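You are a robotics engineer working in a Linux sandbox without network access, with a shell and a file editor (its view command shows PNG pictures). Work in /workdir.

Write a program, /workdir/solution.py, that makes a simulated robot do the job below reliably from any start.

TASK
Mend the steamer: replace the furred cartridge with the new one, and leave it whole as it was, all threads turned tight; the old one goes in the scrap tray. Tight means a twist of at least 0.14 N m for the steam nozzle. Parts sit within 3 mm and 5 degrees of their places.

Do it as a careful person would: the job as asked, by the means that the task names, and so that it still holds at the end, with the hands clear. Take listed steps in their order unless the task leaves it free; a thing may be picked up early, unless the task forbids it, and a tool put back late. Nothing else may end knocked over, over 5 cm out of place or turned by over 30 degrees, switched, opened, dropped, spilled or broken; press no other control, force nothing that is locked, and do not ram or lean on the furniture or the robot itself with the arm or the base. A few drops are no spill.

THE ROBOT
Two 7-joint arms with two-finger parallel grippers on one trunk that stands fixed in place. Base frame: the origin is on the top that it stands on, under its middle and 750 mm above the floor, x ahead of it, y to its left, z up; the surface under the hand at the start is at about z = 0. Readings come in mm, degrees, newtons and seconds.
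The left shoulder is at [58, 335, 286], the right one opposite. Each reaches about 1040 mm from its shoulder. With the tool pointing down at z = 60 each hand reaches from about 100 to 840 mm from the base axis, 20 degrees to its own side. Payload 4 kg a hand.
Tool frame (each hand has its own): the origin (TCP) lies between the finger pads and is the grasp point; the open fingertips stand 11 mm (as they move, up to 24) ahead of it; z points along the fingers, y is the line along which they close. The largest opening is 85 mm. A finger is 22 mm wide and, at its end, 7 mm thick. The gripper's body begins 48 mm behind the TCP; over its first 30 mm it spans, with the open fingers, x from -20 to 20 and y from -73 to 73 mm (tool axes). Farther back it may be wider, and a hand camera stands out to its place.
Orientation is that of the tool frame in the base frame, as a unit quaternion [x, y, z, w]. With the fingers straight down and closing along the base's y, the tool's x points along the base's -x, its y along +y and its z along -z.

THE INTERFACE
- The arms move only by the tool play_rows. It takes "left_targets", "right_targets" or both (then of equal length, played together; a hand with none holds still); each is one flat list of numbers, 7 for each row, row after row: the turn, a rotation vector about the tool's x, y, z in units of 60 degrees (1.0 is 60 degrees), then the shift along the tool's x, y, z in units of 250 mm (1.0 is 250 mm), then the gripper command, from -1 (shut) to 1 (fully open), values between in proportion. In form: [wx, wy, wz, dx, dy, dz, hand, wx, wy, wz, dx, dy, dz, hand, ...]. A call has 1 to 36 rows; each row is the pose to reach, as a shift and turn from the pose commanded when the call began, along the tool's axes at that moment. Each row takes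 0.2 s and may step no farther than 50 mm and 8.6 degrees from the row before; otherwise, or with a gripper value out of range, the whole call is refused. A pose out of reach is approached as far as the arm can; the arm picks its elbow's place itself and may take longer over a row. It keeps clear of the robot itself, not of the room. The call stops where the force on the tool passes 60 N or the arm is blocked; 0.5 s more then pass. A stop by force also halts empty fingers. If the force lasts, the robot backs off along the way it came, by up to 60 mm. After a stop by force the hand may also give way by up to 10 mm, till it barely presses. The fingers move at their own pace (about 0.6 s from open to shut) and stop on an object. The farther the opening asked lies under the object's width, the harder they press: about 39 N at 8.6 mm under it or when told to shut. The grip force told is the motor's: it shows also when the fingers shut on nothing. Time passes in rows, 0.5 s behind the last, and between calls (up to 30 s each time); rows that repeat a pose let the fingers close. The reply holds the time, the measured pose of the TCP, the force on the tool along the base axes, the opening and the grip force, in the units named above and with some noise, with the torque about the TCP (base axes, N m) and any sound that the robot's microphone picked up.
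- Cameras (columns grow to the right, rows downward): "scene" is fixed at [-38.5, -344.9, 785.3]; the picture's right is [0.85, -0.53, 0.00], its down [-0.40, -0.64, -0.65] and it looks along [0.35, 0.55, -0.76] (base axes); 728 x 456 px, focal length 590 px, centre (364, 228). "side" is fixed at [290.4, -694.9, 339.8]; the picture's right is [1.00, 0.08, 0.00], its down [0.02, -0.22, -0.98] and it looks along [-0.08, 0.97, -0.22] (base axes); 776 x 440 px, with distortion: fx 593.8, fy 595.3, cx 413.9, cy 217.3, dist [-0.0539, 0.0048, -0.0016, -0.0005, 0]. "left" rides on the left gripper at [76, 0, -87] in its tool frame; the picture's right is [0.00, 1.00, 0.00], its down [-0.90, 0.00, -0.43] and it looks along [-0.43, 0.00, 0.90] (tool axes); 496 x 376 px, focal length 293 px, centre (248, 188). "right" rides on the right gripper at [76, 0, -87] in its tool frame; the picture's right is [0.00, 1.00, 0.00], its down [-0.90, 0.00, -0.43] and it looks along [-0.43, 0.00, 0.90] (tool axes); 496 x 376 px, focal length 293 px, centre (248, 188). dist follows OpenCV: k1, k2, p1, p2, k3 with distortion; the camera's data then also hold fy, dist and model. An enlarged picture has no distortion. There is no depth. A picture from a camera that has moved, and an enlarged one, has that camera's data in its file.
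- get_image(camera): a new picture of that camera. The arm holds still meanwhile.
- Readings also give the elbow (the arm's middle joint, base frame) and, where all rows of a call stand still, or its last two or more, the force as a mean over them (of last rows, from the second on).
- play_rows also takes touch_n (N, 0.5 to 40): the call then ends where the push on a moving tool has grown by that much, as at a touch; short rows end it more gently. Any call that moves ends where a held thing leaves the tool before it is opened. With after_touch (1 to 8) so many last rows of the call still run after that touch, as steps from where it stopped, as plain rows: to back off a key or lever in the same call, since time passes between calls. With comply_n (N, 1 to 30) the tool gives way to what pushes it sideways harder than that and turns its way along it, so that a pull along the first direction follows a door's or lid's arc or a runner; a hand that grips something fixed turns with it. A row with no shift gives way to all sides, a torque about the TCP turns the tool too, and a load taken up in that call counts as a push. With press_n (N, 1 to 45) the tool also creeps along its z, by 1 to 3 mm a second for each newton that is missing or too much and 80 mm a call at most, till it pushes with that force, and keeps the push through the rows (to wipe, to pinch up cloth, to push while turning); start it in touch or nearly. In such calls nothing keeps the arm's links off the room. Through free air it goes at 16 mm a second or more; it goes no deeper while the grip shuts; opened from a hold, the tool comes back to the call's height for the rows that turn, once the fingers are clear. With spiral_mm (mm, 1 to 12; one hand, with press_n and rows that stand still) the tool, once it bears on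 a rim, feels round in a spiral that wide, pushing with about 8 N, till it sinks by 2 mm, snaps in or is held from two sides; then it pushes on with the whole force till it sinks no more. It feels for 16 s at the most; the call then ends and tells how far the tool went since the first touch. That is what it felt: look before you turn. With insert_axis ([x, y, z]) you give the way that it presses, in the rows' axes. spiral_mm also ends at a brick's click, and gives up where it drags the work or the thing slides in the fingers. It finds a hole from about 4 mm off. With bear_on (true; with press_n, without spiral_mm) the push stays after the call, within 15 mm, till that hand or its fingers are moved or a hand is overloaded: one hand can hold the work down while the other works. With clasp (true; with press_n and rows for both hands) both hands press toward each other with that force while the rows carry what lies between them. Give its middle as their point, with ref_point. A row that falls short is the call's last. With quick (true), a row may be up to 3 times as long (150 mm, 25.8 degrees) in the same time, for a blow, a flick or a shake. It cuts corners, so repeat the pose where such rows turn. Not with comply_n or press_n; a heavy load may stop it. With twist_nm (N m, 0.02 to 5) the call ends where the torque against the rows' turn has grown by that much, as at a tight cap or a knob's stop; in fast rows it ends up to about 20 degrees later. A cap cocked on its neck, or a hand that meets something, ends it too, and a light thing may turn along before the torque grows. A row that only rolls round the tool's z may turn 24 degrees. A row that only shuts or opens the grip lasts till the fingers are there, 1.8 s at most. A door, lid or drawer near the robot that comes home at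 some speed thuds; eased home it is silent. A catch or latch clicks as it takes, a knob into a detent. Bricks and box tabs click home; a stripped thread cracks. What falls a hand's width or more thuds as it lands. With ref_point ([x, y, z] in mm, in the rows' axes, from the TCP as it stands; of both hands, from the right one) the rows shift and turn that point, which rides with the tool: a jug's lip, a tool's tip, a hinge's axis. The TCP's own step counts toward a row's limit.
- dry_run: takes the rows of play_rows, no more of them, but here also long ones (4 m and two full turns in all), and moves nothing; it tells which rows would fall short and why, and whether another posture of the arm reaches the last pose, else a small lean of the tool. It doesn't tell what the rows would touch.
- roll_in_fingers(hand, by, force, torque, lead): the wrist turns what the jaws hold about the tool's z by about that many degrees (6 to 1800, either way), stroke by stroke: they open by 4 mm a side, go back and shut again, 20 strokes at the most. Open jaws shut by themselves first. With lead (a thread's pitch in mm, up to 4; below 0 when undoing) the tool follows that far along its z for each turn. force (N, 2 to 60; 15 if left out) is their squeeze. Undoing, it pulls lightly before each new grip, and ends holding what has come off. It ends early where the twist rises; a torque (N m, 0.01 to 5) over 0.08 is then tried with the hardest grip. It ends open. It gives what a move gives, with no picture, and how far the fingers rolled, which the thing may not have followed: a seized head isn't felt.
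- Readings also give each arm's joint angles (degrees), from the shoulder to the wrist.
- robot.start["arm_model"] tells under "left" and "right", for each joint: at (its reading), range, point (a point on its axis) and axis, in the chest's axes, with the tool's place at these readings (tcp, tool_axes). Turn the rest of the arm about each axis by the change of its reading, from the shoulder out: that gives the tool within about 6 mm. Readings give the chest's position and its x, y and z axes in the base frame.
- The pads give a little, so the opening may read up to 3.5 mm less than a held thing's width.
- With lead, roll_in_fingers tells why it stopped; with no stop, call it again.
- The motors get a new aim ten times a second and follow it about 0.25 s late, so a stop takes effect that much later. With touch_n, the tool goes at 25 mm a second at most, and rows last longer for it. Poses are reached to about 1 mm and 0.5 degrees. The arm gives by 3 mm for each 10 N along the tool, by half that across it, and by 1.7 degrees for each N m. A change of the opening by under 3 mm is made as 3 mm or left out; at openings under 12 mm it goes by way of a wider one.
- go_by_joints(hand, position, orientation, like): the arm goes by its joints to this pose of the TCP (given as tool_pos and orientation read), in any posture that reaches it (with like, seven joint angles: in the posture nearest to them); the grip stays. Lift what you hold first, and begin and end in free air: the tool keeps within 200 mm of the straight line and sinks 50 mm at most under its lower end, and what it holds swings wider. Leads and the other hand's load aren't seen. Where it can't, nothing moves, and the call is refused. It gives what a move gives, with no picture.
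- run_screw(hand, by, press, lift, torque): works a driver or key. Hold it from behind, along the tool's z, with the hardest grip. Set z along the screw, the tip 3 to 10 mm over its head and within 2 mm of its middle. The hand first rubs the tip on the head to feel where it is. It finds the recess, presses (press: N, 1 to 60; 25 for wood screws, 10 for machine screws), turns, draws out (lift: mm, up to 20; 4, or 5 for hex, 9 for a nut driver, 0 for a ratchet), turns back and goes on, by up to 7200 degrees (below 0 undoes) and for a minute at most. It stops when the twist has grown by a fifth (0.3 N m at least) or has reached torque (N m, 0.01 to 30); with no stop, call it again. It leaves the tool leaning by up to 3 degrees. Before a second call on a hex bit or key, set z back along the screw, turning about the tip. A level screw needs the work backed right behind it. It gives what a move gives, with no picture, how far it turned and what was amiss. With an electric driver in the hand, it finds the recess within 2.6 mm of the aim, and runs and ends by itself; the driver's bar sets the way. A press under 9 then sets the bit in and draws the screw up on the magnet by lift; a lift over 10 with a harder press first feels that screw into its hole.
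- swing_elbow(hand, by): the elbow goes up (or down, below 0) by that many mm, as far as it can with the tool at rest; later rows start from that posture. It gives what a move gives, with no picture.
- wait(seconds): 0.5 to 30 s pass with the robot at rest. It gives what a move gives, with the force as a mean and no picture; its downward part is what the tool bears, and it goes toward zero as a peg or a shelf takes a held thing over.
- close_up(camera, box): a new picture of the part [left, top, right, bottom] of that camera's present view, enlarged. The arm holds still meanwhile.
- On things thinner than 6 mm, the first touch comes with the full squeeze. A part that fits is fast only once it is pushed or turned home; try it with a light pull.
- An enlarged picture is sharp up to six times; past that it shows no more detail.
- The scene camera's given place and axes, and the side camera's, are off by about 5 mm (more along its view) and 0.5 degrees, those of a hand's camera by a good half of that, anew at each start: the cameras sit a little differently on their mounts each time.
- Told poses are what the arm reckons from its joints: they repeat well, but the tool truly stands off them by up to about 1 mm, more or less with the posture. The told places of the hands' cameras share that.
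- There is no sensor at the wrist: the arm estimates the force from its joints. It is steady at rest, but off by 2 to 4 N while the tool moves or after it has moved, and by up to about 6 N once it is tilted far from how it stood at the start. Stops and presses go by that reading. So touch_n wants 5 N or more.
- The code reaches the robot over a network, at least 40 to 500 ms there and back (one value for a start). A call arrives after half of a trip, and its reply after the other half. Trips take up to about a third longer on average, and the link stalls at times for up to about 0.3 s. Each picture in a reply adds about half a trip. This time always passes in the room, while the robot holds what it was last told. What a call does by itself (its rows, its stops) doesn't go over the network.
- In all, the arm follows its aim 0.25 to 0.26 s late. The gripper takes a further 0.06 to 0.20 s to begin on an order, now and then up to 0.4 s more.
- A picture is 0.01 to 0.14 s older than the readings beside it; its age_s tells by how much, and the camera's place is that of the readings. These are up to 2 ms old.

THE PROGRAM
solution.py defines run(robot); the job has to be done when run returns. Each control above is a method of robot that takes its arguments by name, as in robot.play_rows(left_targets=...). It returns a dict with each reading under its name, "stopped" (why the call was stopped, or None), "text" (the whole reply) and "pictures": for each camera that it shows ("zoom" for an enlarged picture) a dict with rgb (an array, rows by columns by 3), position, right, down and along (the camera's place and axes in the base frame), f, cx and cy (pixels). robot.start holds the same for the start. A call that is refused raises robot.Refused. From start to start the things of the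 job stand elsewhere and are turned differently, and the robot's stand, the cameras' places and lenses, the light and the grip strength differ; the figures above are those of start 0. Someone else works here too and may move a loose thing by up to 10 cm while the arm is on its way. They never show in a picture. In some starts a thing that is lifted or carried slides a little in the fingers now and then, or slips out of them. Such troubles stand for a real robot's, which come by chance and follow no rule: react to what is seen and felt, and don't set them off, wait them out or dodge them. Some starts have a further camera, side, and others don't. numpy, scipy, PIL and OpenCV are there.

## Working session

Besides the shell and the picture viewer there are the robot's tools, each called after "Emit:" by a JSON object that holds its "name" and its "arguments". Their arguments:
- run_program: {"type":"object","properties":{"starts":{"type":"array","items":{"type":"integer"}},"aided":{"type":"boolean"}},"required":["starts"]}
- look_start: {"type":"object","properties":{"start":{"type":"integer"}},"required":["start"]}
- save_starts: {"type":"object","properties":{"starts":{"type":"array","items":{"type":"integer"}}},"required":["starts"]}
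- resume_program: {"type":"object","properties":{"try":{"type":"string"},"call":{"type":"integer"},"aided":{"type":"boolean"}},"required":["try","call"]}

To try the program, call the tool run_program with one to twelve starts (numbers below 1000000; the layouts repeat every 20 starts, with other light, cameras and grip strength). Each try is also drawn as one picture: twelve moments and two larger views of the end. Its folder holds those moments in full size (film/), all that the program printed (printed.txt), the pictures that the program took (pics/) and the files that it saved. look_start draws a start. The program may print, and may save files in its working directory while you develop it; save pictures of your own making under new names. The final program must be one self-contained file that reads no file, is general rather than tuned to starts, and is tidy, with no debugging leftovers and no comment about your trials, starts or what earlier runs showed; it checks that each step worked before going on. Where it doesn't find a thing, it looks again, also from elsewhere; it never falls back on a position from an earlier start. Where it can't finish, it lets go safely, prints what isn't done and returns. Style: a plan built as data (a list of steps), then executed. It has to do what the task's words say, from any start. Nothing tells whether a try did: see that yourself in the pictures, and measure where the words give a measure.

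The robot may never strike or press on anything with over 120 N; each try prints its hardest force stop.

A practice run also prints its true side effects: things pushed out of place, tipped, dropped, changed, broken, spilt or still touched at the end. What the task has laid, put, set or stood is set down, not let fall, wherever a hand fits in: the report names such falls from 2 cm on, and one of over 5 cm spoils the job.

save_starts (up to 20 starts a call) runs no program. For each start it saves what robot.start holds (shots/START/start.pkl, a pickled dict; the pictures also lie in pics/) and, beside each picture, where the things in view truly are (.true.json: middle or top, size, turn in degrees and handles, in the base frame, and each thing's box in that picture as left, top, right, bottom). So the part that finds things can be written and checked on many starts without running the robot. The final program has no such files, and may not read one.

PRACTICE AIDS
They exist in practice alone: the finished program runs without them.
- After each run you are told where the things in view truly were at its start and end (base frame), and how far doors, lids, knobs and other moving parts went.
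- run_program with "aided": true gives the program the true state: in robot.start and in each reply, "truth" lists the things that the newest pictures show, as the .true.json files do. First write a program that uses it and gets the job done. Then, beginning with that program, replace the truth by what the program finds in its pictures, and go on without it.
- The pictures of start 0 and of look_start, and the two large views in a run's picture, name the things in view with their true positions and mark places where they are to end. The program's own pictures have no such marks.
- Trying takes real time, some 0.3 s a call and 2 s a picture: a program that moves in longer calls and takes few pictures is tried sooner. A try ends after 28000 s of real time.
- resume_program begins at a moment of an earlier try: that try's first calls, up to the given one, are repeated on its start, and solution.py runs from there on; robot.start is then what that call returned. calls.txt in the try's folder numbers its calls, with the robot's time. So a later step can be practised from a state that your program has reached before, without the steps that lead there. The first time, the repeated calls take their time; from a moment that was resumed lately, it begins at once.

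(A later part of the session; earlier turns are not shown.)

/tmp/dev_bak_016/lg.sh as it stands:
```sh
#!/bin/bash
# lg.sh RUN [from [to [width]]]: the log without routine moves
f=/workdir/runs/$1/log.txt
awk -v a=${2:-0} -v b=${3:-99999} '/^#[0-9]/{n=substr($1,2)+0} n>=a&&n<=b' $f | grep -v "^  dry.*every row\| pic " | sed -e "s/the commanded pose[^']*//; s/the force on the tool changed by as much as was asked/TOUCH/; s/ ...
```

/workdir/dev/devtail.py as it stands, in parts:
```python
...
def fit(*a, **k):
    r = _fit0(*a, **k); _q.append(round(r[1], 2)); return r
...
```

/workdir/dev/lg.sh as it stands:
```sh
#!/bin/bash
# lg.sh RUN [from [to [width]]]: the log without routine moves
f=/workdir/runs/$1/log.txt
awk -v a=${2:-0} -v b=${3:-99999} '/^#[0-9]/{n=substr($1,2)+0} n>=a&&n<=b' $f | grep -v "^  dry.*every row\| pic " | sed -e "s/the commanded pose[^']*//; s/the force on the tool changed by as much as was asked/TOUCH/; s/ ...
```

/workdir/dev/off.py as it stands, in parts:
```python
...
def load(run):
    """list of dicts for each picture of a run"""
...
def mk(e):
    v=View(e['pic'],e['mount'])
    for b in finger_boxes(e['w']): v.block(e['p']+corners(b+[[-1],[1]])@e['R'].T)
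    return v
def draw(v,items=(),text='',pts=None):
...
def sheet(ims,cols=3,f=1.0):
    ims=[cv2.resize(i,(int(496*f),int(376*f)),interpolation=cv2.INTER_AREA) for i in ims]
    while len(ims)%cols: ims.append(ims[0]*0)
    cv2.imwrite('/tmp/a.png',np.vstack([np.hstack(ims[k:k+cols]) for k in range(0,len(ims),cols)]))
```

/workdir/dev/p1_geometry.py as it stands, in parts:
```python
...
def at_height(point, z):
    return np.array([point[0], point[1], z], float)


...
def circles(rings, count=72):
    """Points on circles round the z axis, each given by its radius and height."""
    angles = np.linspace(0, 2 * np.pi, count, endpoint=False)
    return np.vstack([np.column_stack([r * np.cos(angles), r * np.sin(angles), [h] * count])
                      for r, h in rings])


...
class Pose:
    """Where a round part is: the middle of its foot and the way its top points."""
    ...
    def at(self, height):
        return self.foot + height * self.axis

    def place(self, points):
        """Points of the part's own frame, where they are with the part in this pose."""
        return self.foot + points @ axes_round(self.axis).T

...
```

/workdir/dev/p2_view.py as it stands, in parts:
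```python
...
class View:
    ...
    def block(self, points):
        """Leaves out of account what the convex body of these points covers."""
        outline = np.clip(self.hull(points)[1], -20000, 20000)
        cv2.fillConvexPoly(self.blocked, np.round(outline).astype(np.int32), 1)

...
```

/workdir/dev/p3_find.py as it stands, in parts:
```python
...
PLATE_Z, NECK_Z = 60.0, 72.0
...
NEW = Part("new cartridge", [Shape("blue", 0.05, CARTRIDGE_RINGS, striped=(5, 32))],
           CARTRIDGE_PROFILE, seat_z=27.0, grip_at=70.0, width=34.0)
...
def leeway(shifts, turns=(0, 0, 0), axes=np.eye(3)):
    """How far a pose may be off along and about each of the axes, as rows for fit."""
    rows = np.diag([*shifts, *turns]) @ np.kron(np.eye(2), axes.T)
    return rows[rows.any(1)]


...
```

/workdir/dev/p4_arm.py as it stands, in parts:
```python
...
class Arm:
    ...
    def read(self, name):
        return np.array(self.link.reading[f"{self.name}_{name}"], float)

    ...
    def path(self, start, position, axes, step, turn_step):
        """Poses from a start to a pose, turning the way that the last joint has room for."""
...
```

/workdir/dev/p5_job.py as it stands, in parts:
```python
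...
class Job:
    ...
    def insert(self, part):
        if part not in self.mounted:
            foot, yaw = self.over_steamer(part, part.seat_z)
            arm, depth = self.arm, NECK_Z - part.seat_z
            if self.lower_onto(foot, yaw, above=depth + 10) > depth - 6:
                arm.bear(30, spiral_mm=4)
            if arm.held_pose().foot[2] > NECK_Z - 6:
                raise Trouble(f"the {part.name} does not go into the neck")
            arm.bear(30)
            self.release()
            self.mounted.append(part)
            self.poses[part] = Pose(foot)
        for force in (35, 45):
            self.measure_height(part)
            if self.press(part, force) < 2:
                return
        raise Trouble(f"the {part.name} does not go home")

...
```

```bash
cd /workdir && cat dev/p1_geometry.py dev/p2_view.py dev/p3_find.py
```

```text
"""Mends the steamer: dome off, nozzle off, cartridge changed, nozzle tight, dome on.

Lengths are in mm, angles in degrees, forces in N and torques in N m.
"""

import itertools
import re
from collections import namedtuple

import cv2
import numpy as np
from scipy import ndimage
from scipy.optimize import least_squares
from scipy.spatial import cKDTree
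from scipy.spatial.transform import Rotation

# ---------------------------------------------------------------- geometry

UP = np.array([0.0, 0.0, 1.0])


def unit(vector):
    return np.asarray(vector, float) / max(np.linalg.norm(vector), 1e-12)


def wrapped(angle):
    return (angle + 180) % 360 - 180


def turn(vector):
    """The rotation matrix of a rotation vector."""
    return Rotation.from_rotvec(np.asarray(vector, float), degrees=True).as_matrix()


def turn_between(axes, other):
    """The rotation vector, in the first axes, that leads to the other axes."""
    return Rotation.from_matrix(axes.T @ other).as_rotvec(degrees=True)


def angle_between(a, b):
    return float(np.degrees(np.arccos(np.clip(unit(a) @ unit(b), -1, 1))))


def swing(a, b):
    """The shortest rotation vector that takes one direction to another."""
    return unit(np.cross(a, b)) * angle_between(a, b)


def level(bearing):
    """The level direction with this bearing."""
    return turn(bearing * UP)[:, 0]


def bearing_of(direction):
    return float(np.degrees(np.arctan2(direction[1], direction[0])))


def tool_axes(yaw, lean=(0, 0, 0)):
    """Fingers down and then leant; at yaw 0 the camera is on the side of the robot."""
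    return turn(lean) @ turn(yaw * UP) @ np.diag([-1.0, 1.0, -1.0])


def yaw_and_lean(axes):
    lean = swing(-UP, axes[:, 2])
    return bearing_of(turn(-lean) @ -axes[:, 0]), lean


def axes_round(axis):
    """Right-handed axes whose third one is the given direction."""
    side = unit(np.cross([0, 1, 0] if abs(axis[1]) < 0.9 else [1, 0, 0], axis))
    return np.column_stack([side, np.cross(axis, side), axis])


def at_height(point, z):
    return np.array([point[0], point[1], z], float)


def apart(a, b):
    """The distance of two points as seen from above."""
    return float(np.hypot(a[0] - b[0], a[1] - b[1]))


def circles(rings, count=72):
    """Points on circles round the z axis, each given by its radius and height."""
    angles = np.linspace(0, 2 * np.pi, count, endpoint=False)
    return np.vstack([np.column_stack([r * np.cos(angles), r * np.sin(angles), [h] * count])
                      for r, h in rings])


def corners(box):
    return np.array(list(itertools.product(*np.transpose(box))))


class Pose:
    """Where a round part is: the middle of its foot and the way its top points."""

    def __init__(self, foot, axis=UP):
        self.foot, self.axis = np.array(foot, float), unit(axis)

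    @property
    def tilt(self):
        return angle_between(self.axis, UP)

    def at(self, height):
        return self.foot + height * self.axis

    def place(self, points):
        """Points of the part's own frame, where they are with the part in this pose."""
        return self.foot + points @ axes_round(self.axis).T

    def moved(self, position, axes):
        return Pose(position + axes @ self.foot, axes @ self.axis)

    def seen_from(self, position, axes):
        return Pose(axes.T @ (self.foot - position), axes.T @ self.axis)

    def flipped(self, length):
        return Pose(self.at(length), -self.axis)


# ---------------------------------------------------------------- pictures

class View:
    """A picture, its camera, and the colour measures that tell the parts apart."""

    def __init__(self, picture, mount):
        self.rgb = cv2.GaussianBlur(picture["rgb"].astype(np.float32), (0, 0), 0.9)
        self.told_position = np.array(picture["position"], float)
        told = np.column_stack([picture["right"], picture["down"], picture["along"]])
        self.told_axes = Rotation.from_matrix(told).as_matrix()
        self.focal = float(picture["f"])
        self.centre = np.array([picture["cx"], picture["cy"]], float) - 0.5
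        self.size = np.array(self.rgb.shape[1::-1])
        self.blocked = np.zeros(self.rgb.shape[:2], np.uint8)
        self.known_dots = {}
        red, green, blue = np.moveaxis(self.rgb, -1, 0)
        total = red + green + blue + 24
        blueness = (blue - red) / total
        self.measures = {"dark": -0.5 * np.log(total),
                         "blue": 0.15 * np.tanh((blueness - np.median(blueness)) / 0.15),
                         "yellow": (np.minimum(red, green) - blue) / total,
                         "red": (red - np.maximum(green, blue)) / total}
        self.correct(mount)

    def correct(self, mount):
        """Applies the shift and turn by which the camera sits off its told place."""
        self.position = self.told_position + self.told_axes @ mount[:3]
        self.axes = self.told_axes @ turn(mount[3:])

    def project(self, points):
        local = (np.asarray(points) - self.position) @ self.axes
        return self.centre + self.focal * local[..., :2] / np.maximum(local[..., 2:], 1.0)

    def on_level(self, pixels, z):
        flat = (np.asarray(pixels, float) - self.centre) / self.focal
        ray = np.concatenate([flat, np.ones_like(flat[..., :1])], -1) @ self.axes.T
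        return self.position + ray * (z - self.position[2]) / np.minimum(ray[..., 2:], -1e-3)

    def scale(self, point):
        """Pixels to the mm at a point."""
        return self.focal / max(float((point - self.position) @ self.axes[:, 2]), 1.0)

    def hull(self, points):
        """Those points that make up the silhouette of them all, and their pixels."""
        pixels = self.project(points).astype(np.float32)
        order = cv2.convexHull(pixels, returnPoints=False).ravel()
        return points[order], pixels[order]

    def block(self, points):
        """Leaves out of account what the convex body of these points covers."""
        outline = np.clip(self.hull(points)[1], -20000, 20000)
        cv2.fillConvexPoly(self.blocked, np.round(outline).astype(np.int32), 1)

    def shows(self, points):
        pixels = self.project(points)
        inside = ((pixels >= 4) & (pixels < self.size - 5)).all(-1)
        return inside & (self.sample(self.blocked, pixels, order=0) == 0)

    def dots(self, size):
        """The middles of the spots that are darker than all that lies this far round them."""
        if size not in self.known_dots:
            dark = cv2.GaussianBlur(self.measures["dark"], (0, 0), size / 7)
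            ring = cv2.circle(np.zeros((2 * size + 1,) * 2, np.uint8), (size, size), size, 1)
            depth = dark - cv2.dilate(dark, ring) - 0.025
            labels, count = ndimage.label((depth > 0) & (self.blocked == 0))
            middles = ndimage.center_of_mass(depth, labels, range(1, count + 1))
            self.known_dots[size] = np.reshape(middles, (-1, 2))[:, ::-1]
        return self.known_dots[size]

    @staticmethod
    def sample(image, pixels, order=1):
        where = [pixels[..., 1], pixels[..., 0]]
        return ndimage.map_coordinates(image, where, order=order, mode="nearest")


Match = namedtuple("Match", "points normals pixels expected")


class Shape:
    """A convex round body, as (radius, height) rings, and the measure it stands out in.

    Between the two heights called striped its silhouette cannot be trusted.
    """

    def __init__(self, measure, contrast, rings, striped=(0, 0)):
        self.measure, self.contrast, self.points = measure, contrast, circles(rings)
        self.striped = striped
        self.radius = max(radius for radius, _ in rings)
        self.middle = 0.5 * (rings[0][1] + rings[-1][1])

    def outline(self, view, pose, count=90):
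        """Points spread along the silhouette, with its outward normals in the picture."""
        points, pixels = view.hull(pose.place(self.points))
        sides = np.roll(pixels, -1, 0) - pixels
        lengths = np.linalg.norm(sides, axis=1) + 1e-9
        ends = np.cumsum(lengths)
        along = (np.arange(count) + 0.5) / count * ends[-1]
        side = np.searchsorted(ends, along)
        share = (1 - (ends[side] - along) / lengths[side])[:, None]
        spread = points[side] * (1 - share) + np.roll(points, -1, 0)[side] * share
        normals = sides[side][:, ::-1] * [1, -1] / lengths[side, None]
        outward = np.sign(((pixels[side] - pixels.mean(0)) * normals).sum(1))
        return spread, normals * outward[:, None]

    def match(self, view, pose, reach):
        """Pairs points of the silhouette with the edges within reach of them."""
        points, normals = self.outline(view, pose)
        heights = (points - pose.foot) @ pose.axis
        shown = view.shows(points) & ((heights <= self.striped[0]) | (heights >= self.striped[1]))
        points, normals = points[shown], normals[shown]
        span = int(np.clip(reach * view.scale(pose.at(self.middle)), 3, 60))
        steps = np.arange(-span - 2, span + 3)
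        pixels = view.project(points)
        values = view.sample(view.measures[self.measure],
                             pixels[:, None] + steps[:, None] * normals[:, None])
        drop = 0.5 * (values[:, :-4] + values[:, 1:-3] - values[:, 3:-1] - values[:, 4:])
        drop *= 1 - 0.3 * (steps[2:-2] / span) ** 2
        best = np.clip(drop.argmax(1), 1, 2 * span - 1)
        before, peak, after = (drop[np.arange(len(best)), best + step] for step in (-1, 0, 1))
        shift = best - span + 0.5 * (after - before) / np.maximum(2 * peak - before - after, 1e-6)
        found = (peak > 0.5 * self.contrast) & (peak >= before) & (peak >= after)
        edges = pixels + shift[:, None] * normals
        return Match(points[found], normals[found], edges[found], max(len(points), 30))


class Holes:
    """Circles of small dark holes in a ball round the foot, as (radius, height, number)."""

    def __init__(self, rings, steps=180):
        self.points = circles([ring[:2] for ring in rings], steps)
        self.shares = np.repeat([ring[2] / steps for ring in rings], steps)

    def match(self, view, pose, reach):
        """Pairs the dots in the picture with the nearest points of the circles."""
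        points = pose.place(self.points)
        outward, sight = points - pose.foot, view.position - points
        facing = (outward * sight).sum(1) > 0.25 * np.linalg.norm(
            outward, axis=1) * np.linalg.norm(sight, axis=1)
        shown = facing & view.shows(points)
        scale = view.scale(pose.at(50))
        dots = view.dots(int(np.clip(3.6 * scale + 1.5, 2, 25)))
        if not shown.any():
            return Match(points[:0], dots[:0], dots[:0], 25)
        gaps, nearest = cKDTree(view.project(points[shown])).query(dots)
        near = gaps < (reach + 1) * scale
        points = points[shown][nearest[near]]
        along = view.project(points + 0.01 * np.cross(pose.axis, points - pose.foot))
        along -= view.project(points)
        normals = along[:, ::-1] * [1, -1] / np.linalg.norm(along, axis=1)[:, None]
        return Match(points, normals, dots[near], max(self.shares[shown].sum(), 25))


# ---------------------------------------------------------------- the steamer's parts

class Part:
    """A part: how it looks, the room it takes, where it is held and where it belongs."""

    def __init__(self, name, shapes, profile, seat_z=0.0, grip_at=0.0, width=0.0,
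                 tilts=(90, 55)):
        self.name, self.shapes, self.middle = name, shapes, shapes[0].middle
        self.radius, self.length = np.max(profile, axis=0)
        shares = np.arange(0, len(profile) - 0.9, 1 / 8)
        self.surface = circles(np.column_stack(
            [np.interp(shares, range(len(profile)), column) for column in zip(*profile)]), 48)
        self.seat_z = seat_z        # its foot over the table in the whole steamer
        self.grip_at = grip_at      # the grasp point over its foot
        self.width = width          # between the fingers
        self.tilts = tilts          # how it may lie or lean when it does not stand


PLATE_Z, NECK_Z = 60.0, 72.0
NOZZLE_LOOSE_Z, THREAD_LEAD = 67.5, 3.0 / 360
TRAY_SIDES, TRAY_RIM_Z, TRAY_FLOOR_Z = (100.0, 120.0), 30.0, 4.0

NECK = Shape("yellow", 0.04, [(22.7, 63), (22.7, 70), (21.6, NECK_Z)])
KNOB = Shape("dark", 0.12, [(15.7, 84.5), (15.7, 85.3), (13.9, 103), (13.1, 105.1), (11, 106)])
DOME_HOLES = Holes([(38.6, 78.2, 12), (54.3, 69.2, 18), (67.4, 57, 22), (77.2, 40.5, 26)])
NOZZLE_BODY = Shape("dark", 0.08, [(25.8, 0), (27.6, 1.6), (27.6, 39.2), (25.8, 44.7), (5, 45.6)])
NOZZLE_TIP = Shape("yellow", 0.04, [(4.5, 46.5), (4.2, 52)])
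CARTRIDGE_RINGS = [(16.1, 0), (17.1, 2.2), (17.1, 67.7), (15.5, 70)]
CARTRIDGE_PROFILE = [(17, 0), (17, 70), (0, 70)]

BASE = Part("base", [NECK], [(95, 0), (95, 52), (80, PLATE_Z), (23, PLATE_Z), (23, NECK_Z)])
DOME = Part("dome", [KNOB, DOME_HOLES], [(85.5, 0), (77, 41), (54, 70), (16, 86), (14, 106)],
            seat_z=52.0, grip_at=110.0, width=27.0, tilts=(22, 45))
NOZZLE = Part("nozzle", [NOZZLE_BODY, NOZZLE_TIP], [(27.5, 0), (27.5, 43), (4, 51)],
              seat_z=PLATE_Z, grip_at=34.0, width=54.5, tilts=(90, 55, 20))
OLD = Part("old cartridge", [Shape("yellow", 0.04, CARTRIDGE_RINGS)], CARTRIDGE_PROFILE,
           seat_z=27.0, grip_at=70.0, width=34.0)
NEW = Part("new cartridge", [Shape("blue", 0.05, CARTRIDGE_RINGS, striped=(5, 32))],
           CARTRIDGE_PROFILE, seat_z=27.0, grip_at=70.0, width=34.0)


# ---------------------------------------------------------------- finding things

def leeway(shifts, turns=(0, 0, 0), axes=np.eye(3)):
    """How far a pose may be off along and about each of the axes, as rows for fit."""
    rows = np.diag([*shifts, *turns]) @ np.kron(np.eye(2), axes.T)
    return rows[rows.any(1)]


ON_LEVEL = leeway((20, 20, 0))
UPRIGHT = leeway((20, 20, 20))
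ANY_WAY = leeway((20, 20, 20), (20, 20, 20))


def fit(view, shapes, pose, freedom, reaches=(7, 4, 2, 1)):
    """Moves a pose till the shapes lie on what the view shows.

    Returns the pose and its quality: the share of the shapes that the view bears out.
    """
    start, pivot, amounts = pose, shapes[0].middle, np.zeros(len(freedom))

    def posed(values):
        change = values @ freedom
        axis = turn(change[3:]) @ start.axis
        return Pose(start.at(pivot) + change[:3] - pivot * axis, axis)

    def misses(values):
        trial = posed(values)
        moved = trial.foot + (points - pose.foot) @ turn(swing(pose.axis, trial.axis)).T
        return ((view.project(moved) - pixels) * normals).sum(1) / view.scale(pose.at(pivot))

    def cost(values, soft):
        off = misses(values)
        return np.append(np.sign(off) * soft * np.sqrt(np.log1p((off / soft) ** 2)), 0.3 * values)

    for reach in reaches:
        matches = [shape.match(view, pose, reach) for shape in shapes]
        points, normals, pixels = (np.vstack(column) for column in list(zip(*matches))[:3])
        if len(points) < 15:
            return pose, 0.0
        amounts = least_squares(cost, amounts, args=[0.2 * reach], max_nfev=12, ftol=1e-3).x
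        left_over, pose = misses(amounts), posed(amounts)
    borne_out = np.abs(left_over) < max(0.7, 0.8 / view.scale(pose.at(pivot)))
    groups = np.split(borne_out, np.cumsum([len(match.points) for match in matches])[:-1])
    shares = [min(group.sum() / match.expected, 1) for group, match in zip(groups, matches)]
    return pose, float(np.mean(shares) + np.min(shares)) / 2


def best(fits):
    return max(fits, key=lambda entry: entry[1])


def blobs(view, measure, contrast):
    """The convex outlines of the patches that stand out in a measure, at several levels."""
    values = np.where(view.blocked > 0, -np.inf, view.measures[measure])
    lowest, highest = np.percentile(values[view.blocked == 0], [50, 99.95])
    for threshold in np.linspace(lowest + contrast, max(highest, lowest + contrast), 8)[:-1]:
        mask = cv2.morphologyEx((values > threshold).astype(np.uint8), cv2.MORPH_OPEN,
                                np.ones((3, 3), np.uint8))
        for contour in cv2.findContours(mask, cv2.RETR_LIST, cv2.CHAIN_APPROX_SIMPLE)[0]:
            if cv2.contourArea(contour) > 60:
                yield cv2.convexHull(contour)[:, 0].astype(np.float32)


def guesses(view, part, levels, any_way):
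    """Poses of a part, on the given levels, that cover a patch of its colour; best first."""
    shape, scored = part.shapes[0], []
    for blob, z in itertools.product(blobs(view, shape.measure, shape.contrast), levels):
        middle, sides, angle = cv2.minAreaRect(
            view.on_level(blob, z + shape.middle)[:, :2].astype(np.float32))
        if not 1.2 * shape.radius < min(sides) < 3.2 * shape.radius:
            continue
        poses = [Pose(at_height(middle, z))]
        if any_way:
            for bearing, tilt in itertools.product(range(0, 360, 45), np.radians(part.tilts)):
                axis = np.sin(tilt) * level(angle + bearing) + np.cos(tilt) * UP
                height = z + part.radius * np.sin(tilt) + shape.middle * np.cos(tilt)
                centre = view.on_level(view.project(at_height(middle, z + shape.middle)), height)
                poses.append(Pose(centre - shape.middle * axis, axis))
        for pose in poses:
            model = view.hull(pose.place(shape.points[::4]))[1]
            both = cv2.intersectConvexConvex(blob, model)[0]
            scored.append((both / (cv2.contourArea(blob) + cv2.contourArea(model) - both), pose))
    kept = []
    for overlap, pose in sorted(scored, key=lambda entry: -entry[0]):
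        if overlap > 0.55 and not any(np.linalg.norm(pose.foot - other.foot) < 12 for other in kept):
            kept.append(pose)
    return kept


def spot(view, part, levels, freedom):
    """The pose of a part that a close view bears out best, and its quality."""
    found = (None, 0.0)
    for pose in guesses(view, part, levels, freedom is ANY_WAY)[:40]:
        found = best([found, fit(view, part.shapes, pose, freedom)])
        if found[1] > 0.85:
            break
    return found


def stripes_down(view, pose):
    """The new cartridge's pose with its foot at the end that the white stripes are nearer."""
    def blueness(heights):
        points = pose.place(circles([(NEW.radius, height) for height in heights]))
        outward = points - pose.foot - np.outer((points - pose.foot) @ pose.axis, pose.axis)
        sight = view.position - points
        facing = (outward * sight).sum(1) > 0.15 * NEW.radius * np.linalg.norm(sight, axis=1)
        seen = points[facing & view.shows(points)]
        return view.sample(view.measures["blue"], view.project(seen)).mean() if len(seen) else None

    heights = np.arange(17, 28, 2)
    low, high = blueness(heights), blueness(NEW.length - heights)
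    if low is None or high is None:
        return pose.flipped(NEW.length) if pose.axis[2] < 0 else pose
    return pose.flipped(NEW.length) if low > high else pose


def spot_tray(view):
    """The corners of the red tray's rim, or None."""
    best, least = None, 22.0
    for blob in blobs(view, "red", 0.08):
        box = cv2.minAreaRect(view.on_level(blob, TRAY_RIM_Z)[:, :2].astype(np.float32))
        miss = np.abs(np.sort(box[1]) - TRAY_SIDES).max()
        if miss < least:
            best, least = np.array([at_height(xy, TRAY_RIM_Z) for xy in cv2.boxPoints(box)]), miss
    return best


def bare_table(view, places, tolerance):
    """For each place on the table, how far it lies from anything that the view shows there."""
    smooth = np.log(cv2.GaussianBlur(view.rgb, (0, 0), 1.0) + 8)
    slope = np.linalg.norm(np.gradient(smooth, axis=(0, 1)), axis=0).max(-1)
    busy = cv2.dilate((slope > tolerance).astype(np.uint8), np.ones((3, 3), np.uint8))
    cell, origin = 4.0, np.array([-100.0, -700.0])
    grid = np.zeros((225, 350, 3))
    grid[..., :2] = origin + cell * np.moveaxis(np.indices(grid.shape[:2]), 0, -1)
    bare = view.shows(grid) & (view.sample(busy, view.project(grid), order=0) == 0)
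    room = cell * ndimage.distance_transform_edt(bare)
    return view.sample(room, ((places[:, :2] - origin) / cell)[:, ::-1])


def camera_mount(sightings, height):
    """How the camera sits off its told place, from views of one point from several sides.

    Returns that mount, the point, and the most by which a view disagrees with them.
    """
    pixels = [view.project(point) for view, point in sightings]
    middle = at_height(np.mean([point for _, point in sightings], axis=0), height)
    spread = np.array([2, 2, 3, 0.3, 0.3, 0.3, 30, 30])

    def misses(values):
        point, parts = middle + at_height(values[6:], 0), []
        for (view, _), pixel in zip(sightings, pixels):
            view.correct(values[:6])
            parts.append((view.project(point) - pixel) / view.scale(point))
        return np.concatenate(parts)

    values = least_squares(lambda v: np.append(misses(v) / 0.15, v / spread), np.zeros(8)).x
    return values[:6], middle + at_height(values[6:], 0), np.abs(misses(values)).max()
```

```bash
cd /workdir && cat dev/devtail.py dev/off.py dev/sm.py dev/tw.py dev/build.sh dev/ed.py
```

```text
# ======== development wrapper
import pickle as _pk, traceback as _tb, sys as _sys
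np.set_printoptions(precision=2, suppress=True, linewidth=220)
_truth = {}
def LOG(*a):
    with open("log.txt", "a") as f: f.write(" ".join(map(str, a)) + "\n")
_rec = []
_call = Link.call
def _where():
    names = []
    f = _sys._getframe(2)
    while f and f.f_code.co_name not in ("attempt", "run"):
        names.append(f.f_code.co_name); f = f.f_back
    return ">".join(n for n in names[::-1] if n not in ("play", "_play", "<lambda>", "act", "move", "look") and not n.startswith("_"))
def _logged(self, control, **kw):
    r = _call(self, control, **kw)
    _rec.append((control, kw, r, _where()))
    for t in r.get("truth") or []:
        if "centre" in t and "size" in t: _truth[t["name"]] = t
    if control == "dry_run": LOG(f"  dry {_where()} {r['text'][:150]}")
    elif control in ("get_image", "close_up"): LOG(f"#{self.robot._n} pic {_where()}")
    elif control != "play_rows": LOG(f"#{self.robot._n} {control} {r['text'][:600]}")
    return r
Link.call = _logged
_play0 = Arm.play
def _play(self, poses, **o):
    try: return _play0(self, poses, **o)
    finally:
        r = self.link.reading; p, R = self.measured(); yaw, lean = yaw_and_lean(R)
        extra = [x[:200] for x in r["text"].split("\n") if not x.startswith(("left_", "right_", "chest", "time_s", "left joints", "right joints"))]
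        LOG(f"#{self.link.robot._n} {_rec[-1][3]} {self.name[0]} t={r['time_s']} p={p} e={p - poses[-1][0]} y={yaw:.0f} l={lean[:2]} F={self.read('contact_force')} Tz={self.read('wrist_torque')[2]} w={self.read('grip_width')} q7={self.read('joint angles')[6]:.0f} {o or ''} {extra or ''}")
Arm.play = _play
_TN = {DOME: "steam dome", NOZZLE: "steam nozzle", OLD: "furred cartridge", NEW: "new cartridge", BASE: "cap steamer"}
def _tr(part):
    t = _truth.get(_TN[part])
    return f"TRUE c={t['centre']} tilt={t['tilt']} yaw={t['yaw']}" if t else ""
_fit0 = fit
_q = []
def fit(*a, **k):
    r = _fit0(*a, **k); _q.append(round(r[1], 2)); return r
_sight0 = Job.sight
def _sight(self, part, guess=None):
    _q.clear(); ok = _sight0(self, part, guess); p = self.poses.get(part)
    LOG("   SIGHT", part.name, ok, len(_q), _q[0], max(_q), *([p.at(part.length / 2), f"tilt={p.tilt:.1f}"] if ok else []), _tr(part)); return ok
Job.sight = _sight
_mh0 = Arm.measure_hold
def _mh(self):
    _q.clear(); b = self.hold; r = _mh0(self); p = self.held_pose()
    LOG("   HOLD", self.held.name, len(_q), max(_q), b.foot, b.axis, "->", self.hold.foot, self.hold.axis, p.at(self.held.length / 2), f"tilt={p.tilt:.1f}", _tr(self.held)); return r
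Arm.measure_hold = _mh
_cm0 = camera_mount
def camera_mount(s, h):
    r = _cm0(s, h); LOG("   MOUNT", *r, _q[-4:], _tr(BASE)); return r
_sp0 = Job.press
def _sp(self, part, force):
    r = _sp0(self, part, force); LOG("   PROUD", r, _tr(part)); return r
Job.press = _sp
_att0 = attempt
def attempt(name, action, *a):
    LOG("=====", name)
    def act(*a):
        try: action(*a)
        except Trouble as t: LOG("!!!!! TROUBLE", t); raise
    return _att0(name, act, *a)
_run0 = run
def run(robot):
    try: _run0(robot)
    except Exception: print(_tb.format_exc()[-700:]); LOG(_tb.format_exc())
    finally: _pk.dump((robot.start, _rec), open("rec.pkl", "wb"))
"""offline helpers"""
import pickle,glob,time,sys,os
_d=os.path.dirname(os.path.abspath(__file__))
exec(''.join(open(_d+'/'+f).read() for f in ('p1_geometry.py','p2_view.py','p3_find.py','p4_arm.py','p5_job.py')))
np.set_printoptions(precision=2,suppress=True,linewidth=200)
def load(run):
    """list of dicts for each picture of a run"""
    d=f'{_d}/../runs/{run}'
    start,rec=pickle.load(open(d+'/rec.pkl','rb'))
    import re as _re
    log=open(d+'/log.txt').read()
    mounts=[np.array(m.split(),float) for m in _re.findall(r'MOUNT \[([^\]]*)\]',log)]
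    out=[];last=start;truth={};n=1
    for control,kw,r,where in rec:
        n+=1
        if 'left_tool_pos' in r: last=r
        for t in r.get('truth') or []:
            if 'centre' in t and 'size' in t: truth[t['name']]=t
        if control in('get_image','close_up'):
            h=kw['camera']; pic=r['pictures']['zoom' if control=='close_up' else h]
            mount=(mounts[0] if (h=='right')==(run<'017') else mounts[-1]) if mounts else np.zeros(6)
            out.append(dict(n=n,where=where,pic=pic,hand=h,p=np.array(last[h+'_tool_pos']),R=Rotation.from_quat(last[h+'_orientation']).as_matrix(),w=last[h+'_grip_width'],truth=dict(truth),mount=mount,zoom=control=='close_up'))
    return out
def mk(e):
    v=View(e['pic'],e['mount'])
    for b in finger_boxes(e['w']): v.block(e['p']+corners(b+[[-1],[1]])@e['R'].T)
    return v
def draw(v,items=(),text='',pts=None):
    im=(255*(v.rgb/255)**0.6).astype(np.uint8)[:,:,::-1].copy()
    im[v.blocked>0,2]=np.minimum(im[v.blocked>0,2],215)+40
    for shapes,pose in items:
      for sh in shapes:
        if type(sh) is Holes:
          for p in v.project(sh.match(v,pose,1).points): cv2.circle(im,tuple(np.round(p*8).astype(int)),9,(0,255,0),-1,shift=3)
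        else:
          for p in v.project(sh.outline(v,pose,40)[0]): cv2.circle(im,tuple(np.round(np.clip(p,-1e4,1e4)*8).astype(int)),7,(0,255,0),-1,shift=3)
    if pts is not None:
        for p in pts: cv2.circle(im,tuple(np.round(p*8).astype(int)),10,(0,255,255),-1,shift=3)
    cv2.putText(im,str(text),(4,14),0,0.5,(0,255,255),1)
    return im
def sheet(ims,cols=3,f=1.0):
    ims=[cv2.resize(i,(int(496*f),int(376*f)),interpolation=cv2.INTER_AREA) for i in ims]
    while len(ims)%cols: ims.append(ims[0]*0)
    cv2.imwrite('/tmp/a.png',np.vstack([np.hstack(ims[k:k+cols]) for k in range(0,len(ims),cols)]))
"""sm.py RUNNO: one short summary for each try of a run"""
import glob,sys,re,os
import numpy as np
for d in sorted(glob.glob(f'/workdir/runs/{sys.argv[1]}_start*'),key=lambda s:int(s.split('start')[-1])):
    L=open(d+'/log.txt').read().split('\n'); out=[]
    def F(l): return np.array(re.search(r'F=\[([^\]]*)\]',l).group(1).split(),float)
    pull=[F(l)[2] for l in L if 'scrap>pick_up ' in l and 'F=' in l][:1]
    lat=[np.hypot(*F(l)[:2]) for l in L if 'wind>roll' in l and 'F=' in l] or [0]
    tw=[re.search(r'Tz=(\S+)',l).group(1) for l in L if 'tighten' in l and 'Tz=' in l]
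    pr=[f"{float(l.split()[1]):.1f}" for l in L if 'PROUD' in l]
    yaw=re.findall(r'(?:MOUNT|SIGHT base).*yaw=(-?\d+)','\n'.join(L))
    t=re.findall(r' t=([\d.]+)','\n'.join(L))[-1]
    print(os.path.basename(d),'t',t,'pull',*pull,'lat %.1f'%max(lat),'tw',*tw[-4:],'proud',*pr,'yaw',*yaw[:1],*yaw[-1:],'spiral' if any('spiral_mm' in l for l in L) else '','HO' if any('hand_over' in l for l in L) else '',*re.findall(r'heard: (\w+)','\n'.join(L)))
    n=''
    for l in L:
        if l[:1]=='#': n=l.split()[0]
        if 'TROUBLE' in l or 'Error' in l: print('    ',n,l[:150].replace('!!!!! TROUBLE',''))
"""tw.py RUNNO: angle turned and torque near the seat"""
import pickle,glob,sys,numpy as np
from scipy.spatial.transform import Rotation
for d in sorted(glob.glob(f'/workdir/runs/{sys.argv[1]}_start*'),key=lambda s:int(s.split('start')[-1])):
    st,rec=pickle.load(open(d+'/rec.pkl','rb')); last=st; tot=0; out=[]; un=0
    for c,kw,r,w in rec:
        if 'left_tool_pos' not in r: continue
        if c=='play_rows' and 'wind' in w:
            h='left' if 'left_targets' in kw else 'right'
            A=Rotation.from_quat(last[h+'_orientation']); B=Rotation.from_quat(r[h+'_orientation'])
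            a=(A.inv()*B).as_rotvec(degrees=True)[2]
            if 'unscrew' in w: un-=a
            else:
                tot+=a
                if tot>820 or 'tighten' in w or r['stopped']: out.append(f"{tot:.1f}{'' if 'tighten' in w else '!' if r['stopped'] else '.'}:{r[h+'_wrist_torque'][2]:.2f}")
        last=r
    print(d.split('/')[-1],h[0],*out)
#!/bin/bash
# build.sh [dev] [extra.py]
cd /workdir/dev
cat p1_geometry.py p2_view.py p3_find.py p4_arm.py p5_job.py > ../solution.py
[ "$1" = dev ] && cat devtail.py >> ../solution.py
[ -n "$2" ] && cat "$2" >> ../solution.py
python3 -m pyflakes ../solution.py 2>/dev/null | grep -v redefinition; python3 -c "import ast;ast.parse(open('../solution.py').read())"; wc -l ../solution.py
def sub(f,*pairs):
    s=open(f).read()
    for a,b in zip(pairs[::2],pairs[1::2]):
        assert s.count(a)==1,(s.count(a),a)
        s=s.replace(a,b)
    open(f,'w').write(s)
def between(f,start,end,new):
    s=open(f).read(); assert s.count(start)==1,(s.count(start),start)
    a=s.index(start); b=s.index(end,a+1)
    open(f,'w').write(s[:a]+new+s[b:])
```

```bash
cd /workdir && python dev/sm.py 019 | uniq -f1; python dev/tw.py 019 | tail -4; dev/lg.sh 019_start11 0 14 | head -30
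```

```text
019_start4 t 815.3 pull lat 3.5 tw proud yaw -54 -54   pop
     #177  the new cartridge is not in the neck
019_start5 t 680.4 pull lat 4.2 tw proud yaw -49 -49   pop thud
     #158  the new cartridge has slipped out of the fingers
     #189  the new cartridge is not in the neck
     #217  the new cartridge does not stand where it was put
     #256  the new cartridge is not in the neck
     #464  the new cartridge has slipped out of the fingers
019_start7 t 839.1 pull lat 3.9 tw proud yaw -73 -73 spiral  pop
     #168  the new cartridge is not in the neck
     #346  no hand can get at the new cartridge
     #405  the new cartridge is not in the neck
019_start9 t 835.0 pull lat 4.0 tw proud yaw -131 -131   pop
     #152  something is in the way of the right arm
     #215  the new cartridge is not in the neck
019_start11 t 105.7 pull lat 0.0 tw proud yaw  
     #12  something is in the way of the left arm
019_start13 t 777.9 pull lat 4.6 tw proud yaw -101 -101   pop
     #171  the new cartridge is not in the neck
     #355  the new cartridge has been moved
     #414  the new cartridge does not stay where it was seen
     #487  the new cartridge is not in the neck
019_start15 t 893.5 pull lat 3.7 tw proud yaw -52 -53 spiral  pop
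     #174  the new cartridge is not in the neck
     #310  the new cartridge does not stay where it was seen
     #361  the new cartridge is not in the neck
019_start16 t 658.2 pull lat 7.4 tw 0.37 0.35 0.33 0.65 proud -0.2 yaw -88 -88 spiral HO pop snap
     #187  the new cartridge is not in the neck
019_start17 t 836.7 pull lat 11.2 tw proud yaw -149 -149   pop
     #173  the new cartridge is not in the neck
     #300  the new cartridge sits askew in the fingers
     #330  the new cartridge is not in the neck
     #402  the new cartridge sits askew in the fingers
     #517  the new cartridge is not in the neck
019_start18 t 797.8 pull lat 4.5 tw proud yaw -77 -77  HO pop
     #186  the new cartridge is not in the neck
     #344  the new cartridge does not stay where it was seen
     #399  the new cartridge is not in the neck
     #467  no hand can get at the new cartridge
     #502  the fingers shut to 0 mm, not on the new cartridge
019_start19 t 819.8 pull lat 5.4 tw proud yaw -70 -70 spiral HO pop thud
     #184  the new cartridge is not in the neck
     #495  the new cartridge sits askew in the fingers
     #513  the new cartridge has slipped out of the fingers
     #514  the right arm was stopped: stopped in row 1 (left hand): the held thing left the tool; the commanded pose is now the measured one
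     #541  the new cartridge is not in the neck
019_start16 l 871.7.:0.07 879.7.:0.22 880.3:0.11 881.3:0.06 882.4:0.03 883.3:-0.01 884.4:0.01 885.3:0.05 886.3:0.13 887.2:0.18 888.0:0.23 889.3:0.22 890.1:0.25 891.2:0.24 892.0:0.19 893.3:0.23 894.2:0.23 895.3:0.33 895.8:0.38 896.9:0.31 898.0:0.37 899.0:0.35 899.9:0.33 900.5:0.65
019_start17 r
019_start18 r
019_start19 r
===== true up the left camera
#3 change_arms>rest r t=7.3 p=[ 329.8 -620.3 380.4] e=[-0.2 -0.3 0.4] y=133 l=[-0.12 0.3 ] F=[-0.7 0.5 1.6] Tz=-0.08 w=85.2 q7=10 
 SIGHT dome False 2 0.16 0.16 TRUE c=[268.0, -17.0, 105.0] tilt=0 yaw=-86.0
 SIGHT dome False 2 0.15 0.15 TRUE c=[268.0, -17.0, 105.0] tilt=0 yaw=-86.0
 SIGHT dome False 1 0.07 0.07 TRUE c=[268.0, -17.0, 105.0] tilt=0 yaw=-86.0
 SIGHT dome False 3 0.14 0.16 TRUE c=[268.0, -17.0, 105.0] tilt=0 yaw=-86.0
#9 find>search l t=12.5 p=[351. 56.9 398.4] e=[ 16. 76.9 -16.6] y=-0 l=[-0.35 17.38] F=[ 1.5 -1.1 1.6] Tz=0.16 w=85.2 q7=110 ['left hand out of reach, approached as far as the arm can: row 11 (row 11: joint 1 at its end (1 is at t
 SIGHT dome True 1 0.98 0.98 [265.08 -13.79 105. ] tilt=0.0 TRUE c=[268.0, -17.0, 105.0] tilt=0 yaw=-86.0
#12 visit>travel l t=17.4 p=[264.6 32.5 238.1] e=[22.31 7.49 39.86] y=98 l=[-0.62 3.29] F=[ 1.8 -1. 1.5] Tz=0.01 w=85.2 q7=-14 ['left hand out of reach, approached as far as the arm can: row 15 (row 15: joint 1 at its end (1 is at
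!!!!! TROUBLE something is in the way of the left arm
===== draw back
#13 recover>rest r t=18.4 p=[ 330.2 -620. 380.6] e=[0.2 0. 0.6] y=133 l=[-0.12 0.3 ] F=[-0.5 0.4 1.7] Tz=-0.07 w=85.2 q7=10 
#14 recover l t=20.1 p=[267.5 33.2 288.1] e=[0.03 0.16 0.09] y=98 l=[-0.62 3.29] F=[ 2.4 -1.4 -0.3] Tz=0.07 w=85.2 q7=-11 
===== true up the left camera
```

```bash
cd /workdir && grep -n "^#9 \|^#12 " runs/019_start11/log.txt | cut -c1-700; python - <<'E'
import pickle,numpy as np
np.set_printoptions(precision=1,suppress=True,linewidth=200)
st,rec=pickle.load(open('runs/019_start11/rec.pkl','rb'))
print(st['left_joint angles'],st['left_tool_pos'],st['left_elbow'],st['chest position'])
print(st['arm_model']['left']['range'], st['arm_model']['left']['point'][:3])
for c,k,r,w in rec[:14]:
    if c=='play_rows': print(w,r['left_joint angles'],r['left_elbow'], [l for l in r['text'].split('\n') if 'reach' in l])
import glob
for d in sorted(glob.glob('shots/*/start.pkl'),key=lambda s:int(s.split('/')[1]))[:20]:
    s=pickle.load(open(d,'rb')); print(d.split('/')[1],np.array(s['left_joint angles']),np.array(s['left_tool_pos']),np.array(s['right_joint angles']),np.array(s['arm_model']['left']['point'][1]))
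E
```

```text
12:#9 calibrate>measure_steamer>visit>known>find>search l t=12.5 p=[351.   56.9 398.4] e=[ 16.   76.9 -16.6] y=-0 l=[-0.35 17.38] F=[ 1.5 -1.1  1.6] Tz=0.16 w=85.2 q7=110  ['left hand out of reach, approached as far as the arm can: row 11 (row 11: joint 1 at its end (1 is at the shoulder); short by 21.0 mm and 1.0 degrees)']
16:#12 calibrate>measure_steamer>visit>travel l t=17.4 p=[264.6  32.5 238.1] e=[22.31  7.49 39.86] y=98 l=[-0.62  3.29] F=[ 1.8 -1.   1.5] Tz=0.01 w=85.2 q7=-14  ['left hand out of reach, approached as far as the arm can: row 15 (row 15: joint 1 at its end (1 is at the shoulder); short by 8.0 mm and 3.0 degrees)']
[119.2, -45.9, 68.9, 95.9, 43.0, 100.7, 131.6] [414.8, 352.1, 336.1] [214.0, 585.9, 583.0] [-0.0, 0.0, 285.8]
[[-175.0, 175.0], [-126.0, 126.0], [-175.0, 175.0], [2.0, 145.0], [-175.0, 175.0], [-117.0, 117.0], [-175.0, 175.0]] [[60.0, 330.0, -128.3], [64.7, 327.4, 0.0], [144.0, 456.2, 146.4]]
calibrate>change_arms>rest [119.2, -45.9, 68.9, 95.9, 43.0, 100.7, 131.6] [214.0, 585.9, 583.0] []
calibrate>change_arms>rest [119.2, -45.9, 68.9, 95.9, 43.0, 100.7, 131.6] [214.0, 585.9, 583.0] []
calibrate>measure_steamer>visit>known>find>search [175.7, -39.0, 97.5, 66.7, 23.0, 109.8, 110.0] [320.2, 337.1, 616.9] ['left hand out of reach, approached as far as the arm can: row 11 (row 11: joint 1 at its end (1 is at the shoulder); short by 21.0 mm and 1.0 degrees)']
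calibrate>measure_steamer>visit>travel [175.3, -40.1, 89.1, 107.3, 38.1, 76.4, -14.0] [325.9, 339.9, 612.1] ['left hand out of reach, approached as far as the arm can: row 15 (row 15: joint 1 at its end (1 is at the shoulder); short by 8.0 mm and 3.0 degrees)']
recover>rest [175.3, -40.1, 89.2, 107.3, 38.0, 76.4, -13.9] [325.9, 339.9, 612.1] []
recover [173.1, -37.2, 85.2, 100.8, 34.1, 83.5, -10.6] [309.0, 349.1, 624.9] []
calibrate>measure_steamer>visit>travel [175.6, -31.3, 95.6, 107.4, 30.8, 71.7, -17.2] [273.0, 333.9, 648.9] ['left hand out of reach, approached as far as the arm can: row 2 (row 2: joint 1 at its end (1 is at the shoulder); short by 6.0 mm and 1.0 degrees)']
0 [-22.9  31.5 -53.1  81.4  25.1  79.4 149.4] [518.8 257.8 283. ] [ 10.2   7.4 -27.8  88.3   3.5  85.2 141.9] [ 57.9 335.    0. ]
1 [  28.4   23.8   52.1   85.6  -18.9   79.8 -155.2] [500.8 377.3 301.4] [ 35.3  16.9  -9.1  88.1   2.7  75.2 135.3] [ 62.6 334.7   0. ]
2 [-41.7  26.4 -71.2  87.4  25.   84.1 149.7] [456.6 295.  326.5] [ 20.8  10.1 -19.7  86.3   3.4  84.1 139.4] [ 56.4 334.    0. ]
3 [123.6 -28.9  77.2  96.3  28.1  90.5 132.1] [384.9 251.7 354. ] [ 24.9  10.5 -15.4  88.    2.8  81.8 139.6] [ 64.5 327.    0. ]
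4 [  29.    23.8   56.4   91.6  -20.3   75.6 -149.7] [482.7 400.5 278.8] [ 24.1  26.  -16.   79.8   7.2  75.3 139.6] [ 62.6 334.7   0. ]
5 [107.4 -27.2  67.9 100.3  25.   90.5 138.3] [355.5 291.8 358.8] [ 23.4  23.2 -16.6  66.6   6.6  91.1 141.1] [ 65.1 328.4   0. ]
6 [  27.4   29.6   64.8   78.1  -26.5   88.5 -145.1] [514.2 414.7 328.3] [ 45.9  19.8   0.6  80.   -0.2  80.2 134.7] [ 62.5 334.8   0. ]
7 [-20.5   8.1 -42.3  89.5   5.5  84.5 158. ] [397.  231.7 364. ] [ -2.8  19.2 -41.1  81.6  12.6  83.8 141.9] [ 58.1 335.    0. ]
8 [-36.2  28.4 -67.   89.9  26.4  79.4 146.7] [467.  277.6 294.2] [  6.   21.4 -34.   80.5  12.   81.7 140.1] [ 56.8 334.3   0. ]
9 [106.2 -31.5  75.3  92.9  30.6  95.1 149.8] [397.2 370.8 369.7] [ 50.4  25.3   0.8  75.4  -0.3  79.3 130.4] [ 65.2 328.5   0. ]
10 [125.2 -40.3  68.  102.6  36.9  94.  119.7] [373.4 268.6 327.1] [ 43.8  17.2   0.2  78.7  -0.1  84.1 136.4] [ 64.4 326.9   0. ]
11 [119.2 -45.9  68.9  95.9  43.  100.7 131.6] [414.8 352.1 336.1] [ 34.7  15.3  -9.2  83.7   2.4  81.2 136. ] [ 64.7 327.4   0. ]
12 [  4.2  17.5 -29.1  87.4   8.7  77.3 146. ] [434.8 149.6 310.6] [-21.   19.2 -59.6  86.1  16.6  84.  141.1] [ 60.4 335.4   0. ]
13 [-40.   27.4 -87.5  90.3  27.3  88.5 132.2] [402.7 221.5 348.2] [ 18.6  24.8 -21.9  81.6   9.4  75.4 138.9] [ 56.5 334.1   0. ]
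14 [  28.6   23.7   56.8   93.   -20.4   74.3 -148.5] [478.1 406.8 272.8] [ 25.9  26.3 -13.7  79.9   6.3  74.5 139.9] [ 62.6 334.7   0. ]
15 [-41.   26.3 -70.6  87.2  24.9  84.  149.7] [458.3 292.8 326.4] [ 25.4  25.5 -14.   79.    6.2  76.3 140.5] [ 56.5 334.1   0. ]
16 [-30.7  22.2 -56.   84.2  18.4  83.2 154.6] [468.3 275.6 332.6] [  1.1  22.2 -37.8  88.4  13.8  74.2 139.4] [ 57.3 334.6   0. ]
17 [-13.6   6.3 -32.   92.8   3.4  81.9 161.1] [392.8 239.8 351. ] [ 21.   10.1 -19.3  87.7   3.3  82.9 139.5] [ 58.7 335.2   0. ]
18 [  14.9   22.8   35.5   86.9  -13.5   74.6 -157.9] [506.1 401.3 277.8] [ 16.9  23.3 -22.9  79.1   9.   79.4 140.2] [ 61.4 335.2   0. ]
19 [-36.2  29.  -83.9  94.2  29.1  83.4 129.5] [408.1 211.2 314.1] [-19.6  32.9 -57.4  85.2  28.   77.2 140.3] [ 56.8 334.3   0. ]
```

```bash
cd /workdir && cat > dev/t33.py <<'E'
exec(open('/workdir/dev/off.py').read().replace("os.path.dirname(os.path.abspath(__file__))","'/workdir/dev'"))
ims=[]
for run in ['019_start4','019_start5','019_start7','019_start9','019_start13','019_start16']:
    es=[e for e in load(run) if e['where'].endswith('measure_height')]
    e=es[0]; v=mk(e); c=np.array(e['truth']['cap steamer']['centre'],float)
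    part=NEW
    seat=Pose(at_height(c,27))
    v.block(seat.place(circles([(part.radius + 2, -3), (24, NECK_Z - part.seat_z)])))
    fits=[fit(v, part.shapes, Pose(seat.at(up)), leeway((0.2, 0.2, 10))) for up in (0,10,20,30)]
    print(run,[(round(p.foot[2],1),round(q,2)) for p,q in fits], e['truth']['new cartridge']['centre'])
    ims.append(draw(v,[(part.shapes,seat)],run))
sheet(ims)
E
python dev/t33.py
```

```text
019_start4 [(np.float64(27.0), 0.0), (np.float64(22.9), 0.0), (np.float64(21.1), 0.0), (np.float64(57.0), 0.0)] [314.0, -13.0, 63.0]
019_start5 [(np.float64(27.0), 0.0), (np.float64(25.1), 0.0), (np.float64(21.8), 0.0), (np.float64(57.0), 0.0)] [276.0, -14.0, 62.0]
019_start7 [(np.float64(27.0), 0.0), (np.float64(23.2), 0.0), (np.float64(21.2), 0.0), (np.float64(57.0), 0.0)] [295.0, -55.0, 63.0]
019_start9 [(np.float64(27.0), 0.0), (np.float64(24.9), 0.0), (np.float64(22.5), 0.0), (np.float64(57.0), 0.0)] [230.0, 22.0, 62.0]
019_start13 [(np.float64(27.0), 0.0), (np.float64(22.5), 0.0), (np.float64(20.2), 0.0), (np.float64(57.0), 0.0)] [217.0, -54.0, 62.0]
019_start16 [(np.float64(24.3), 0.0), (np.float64(24.0), 0.0), (np.float64(20.5), 0.0), (np.float64(57.0), 0.0)] [291.0, -41.0, 62.0]
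```

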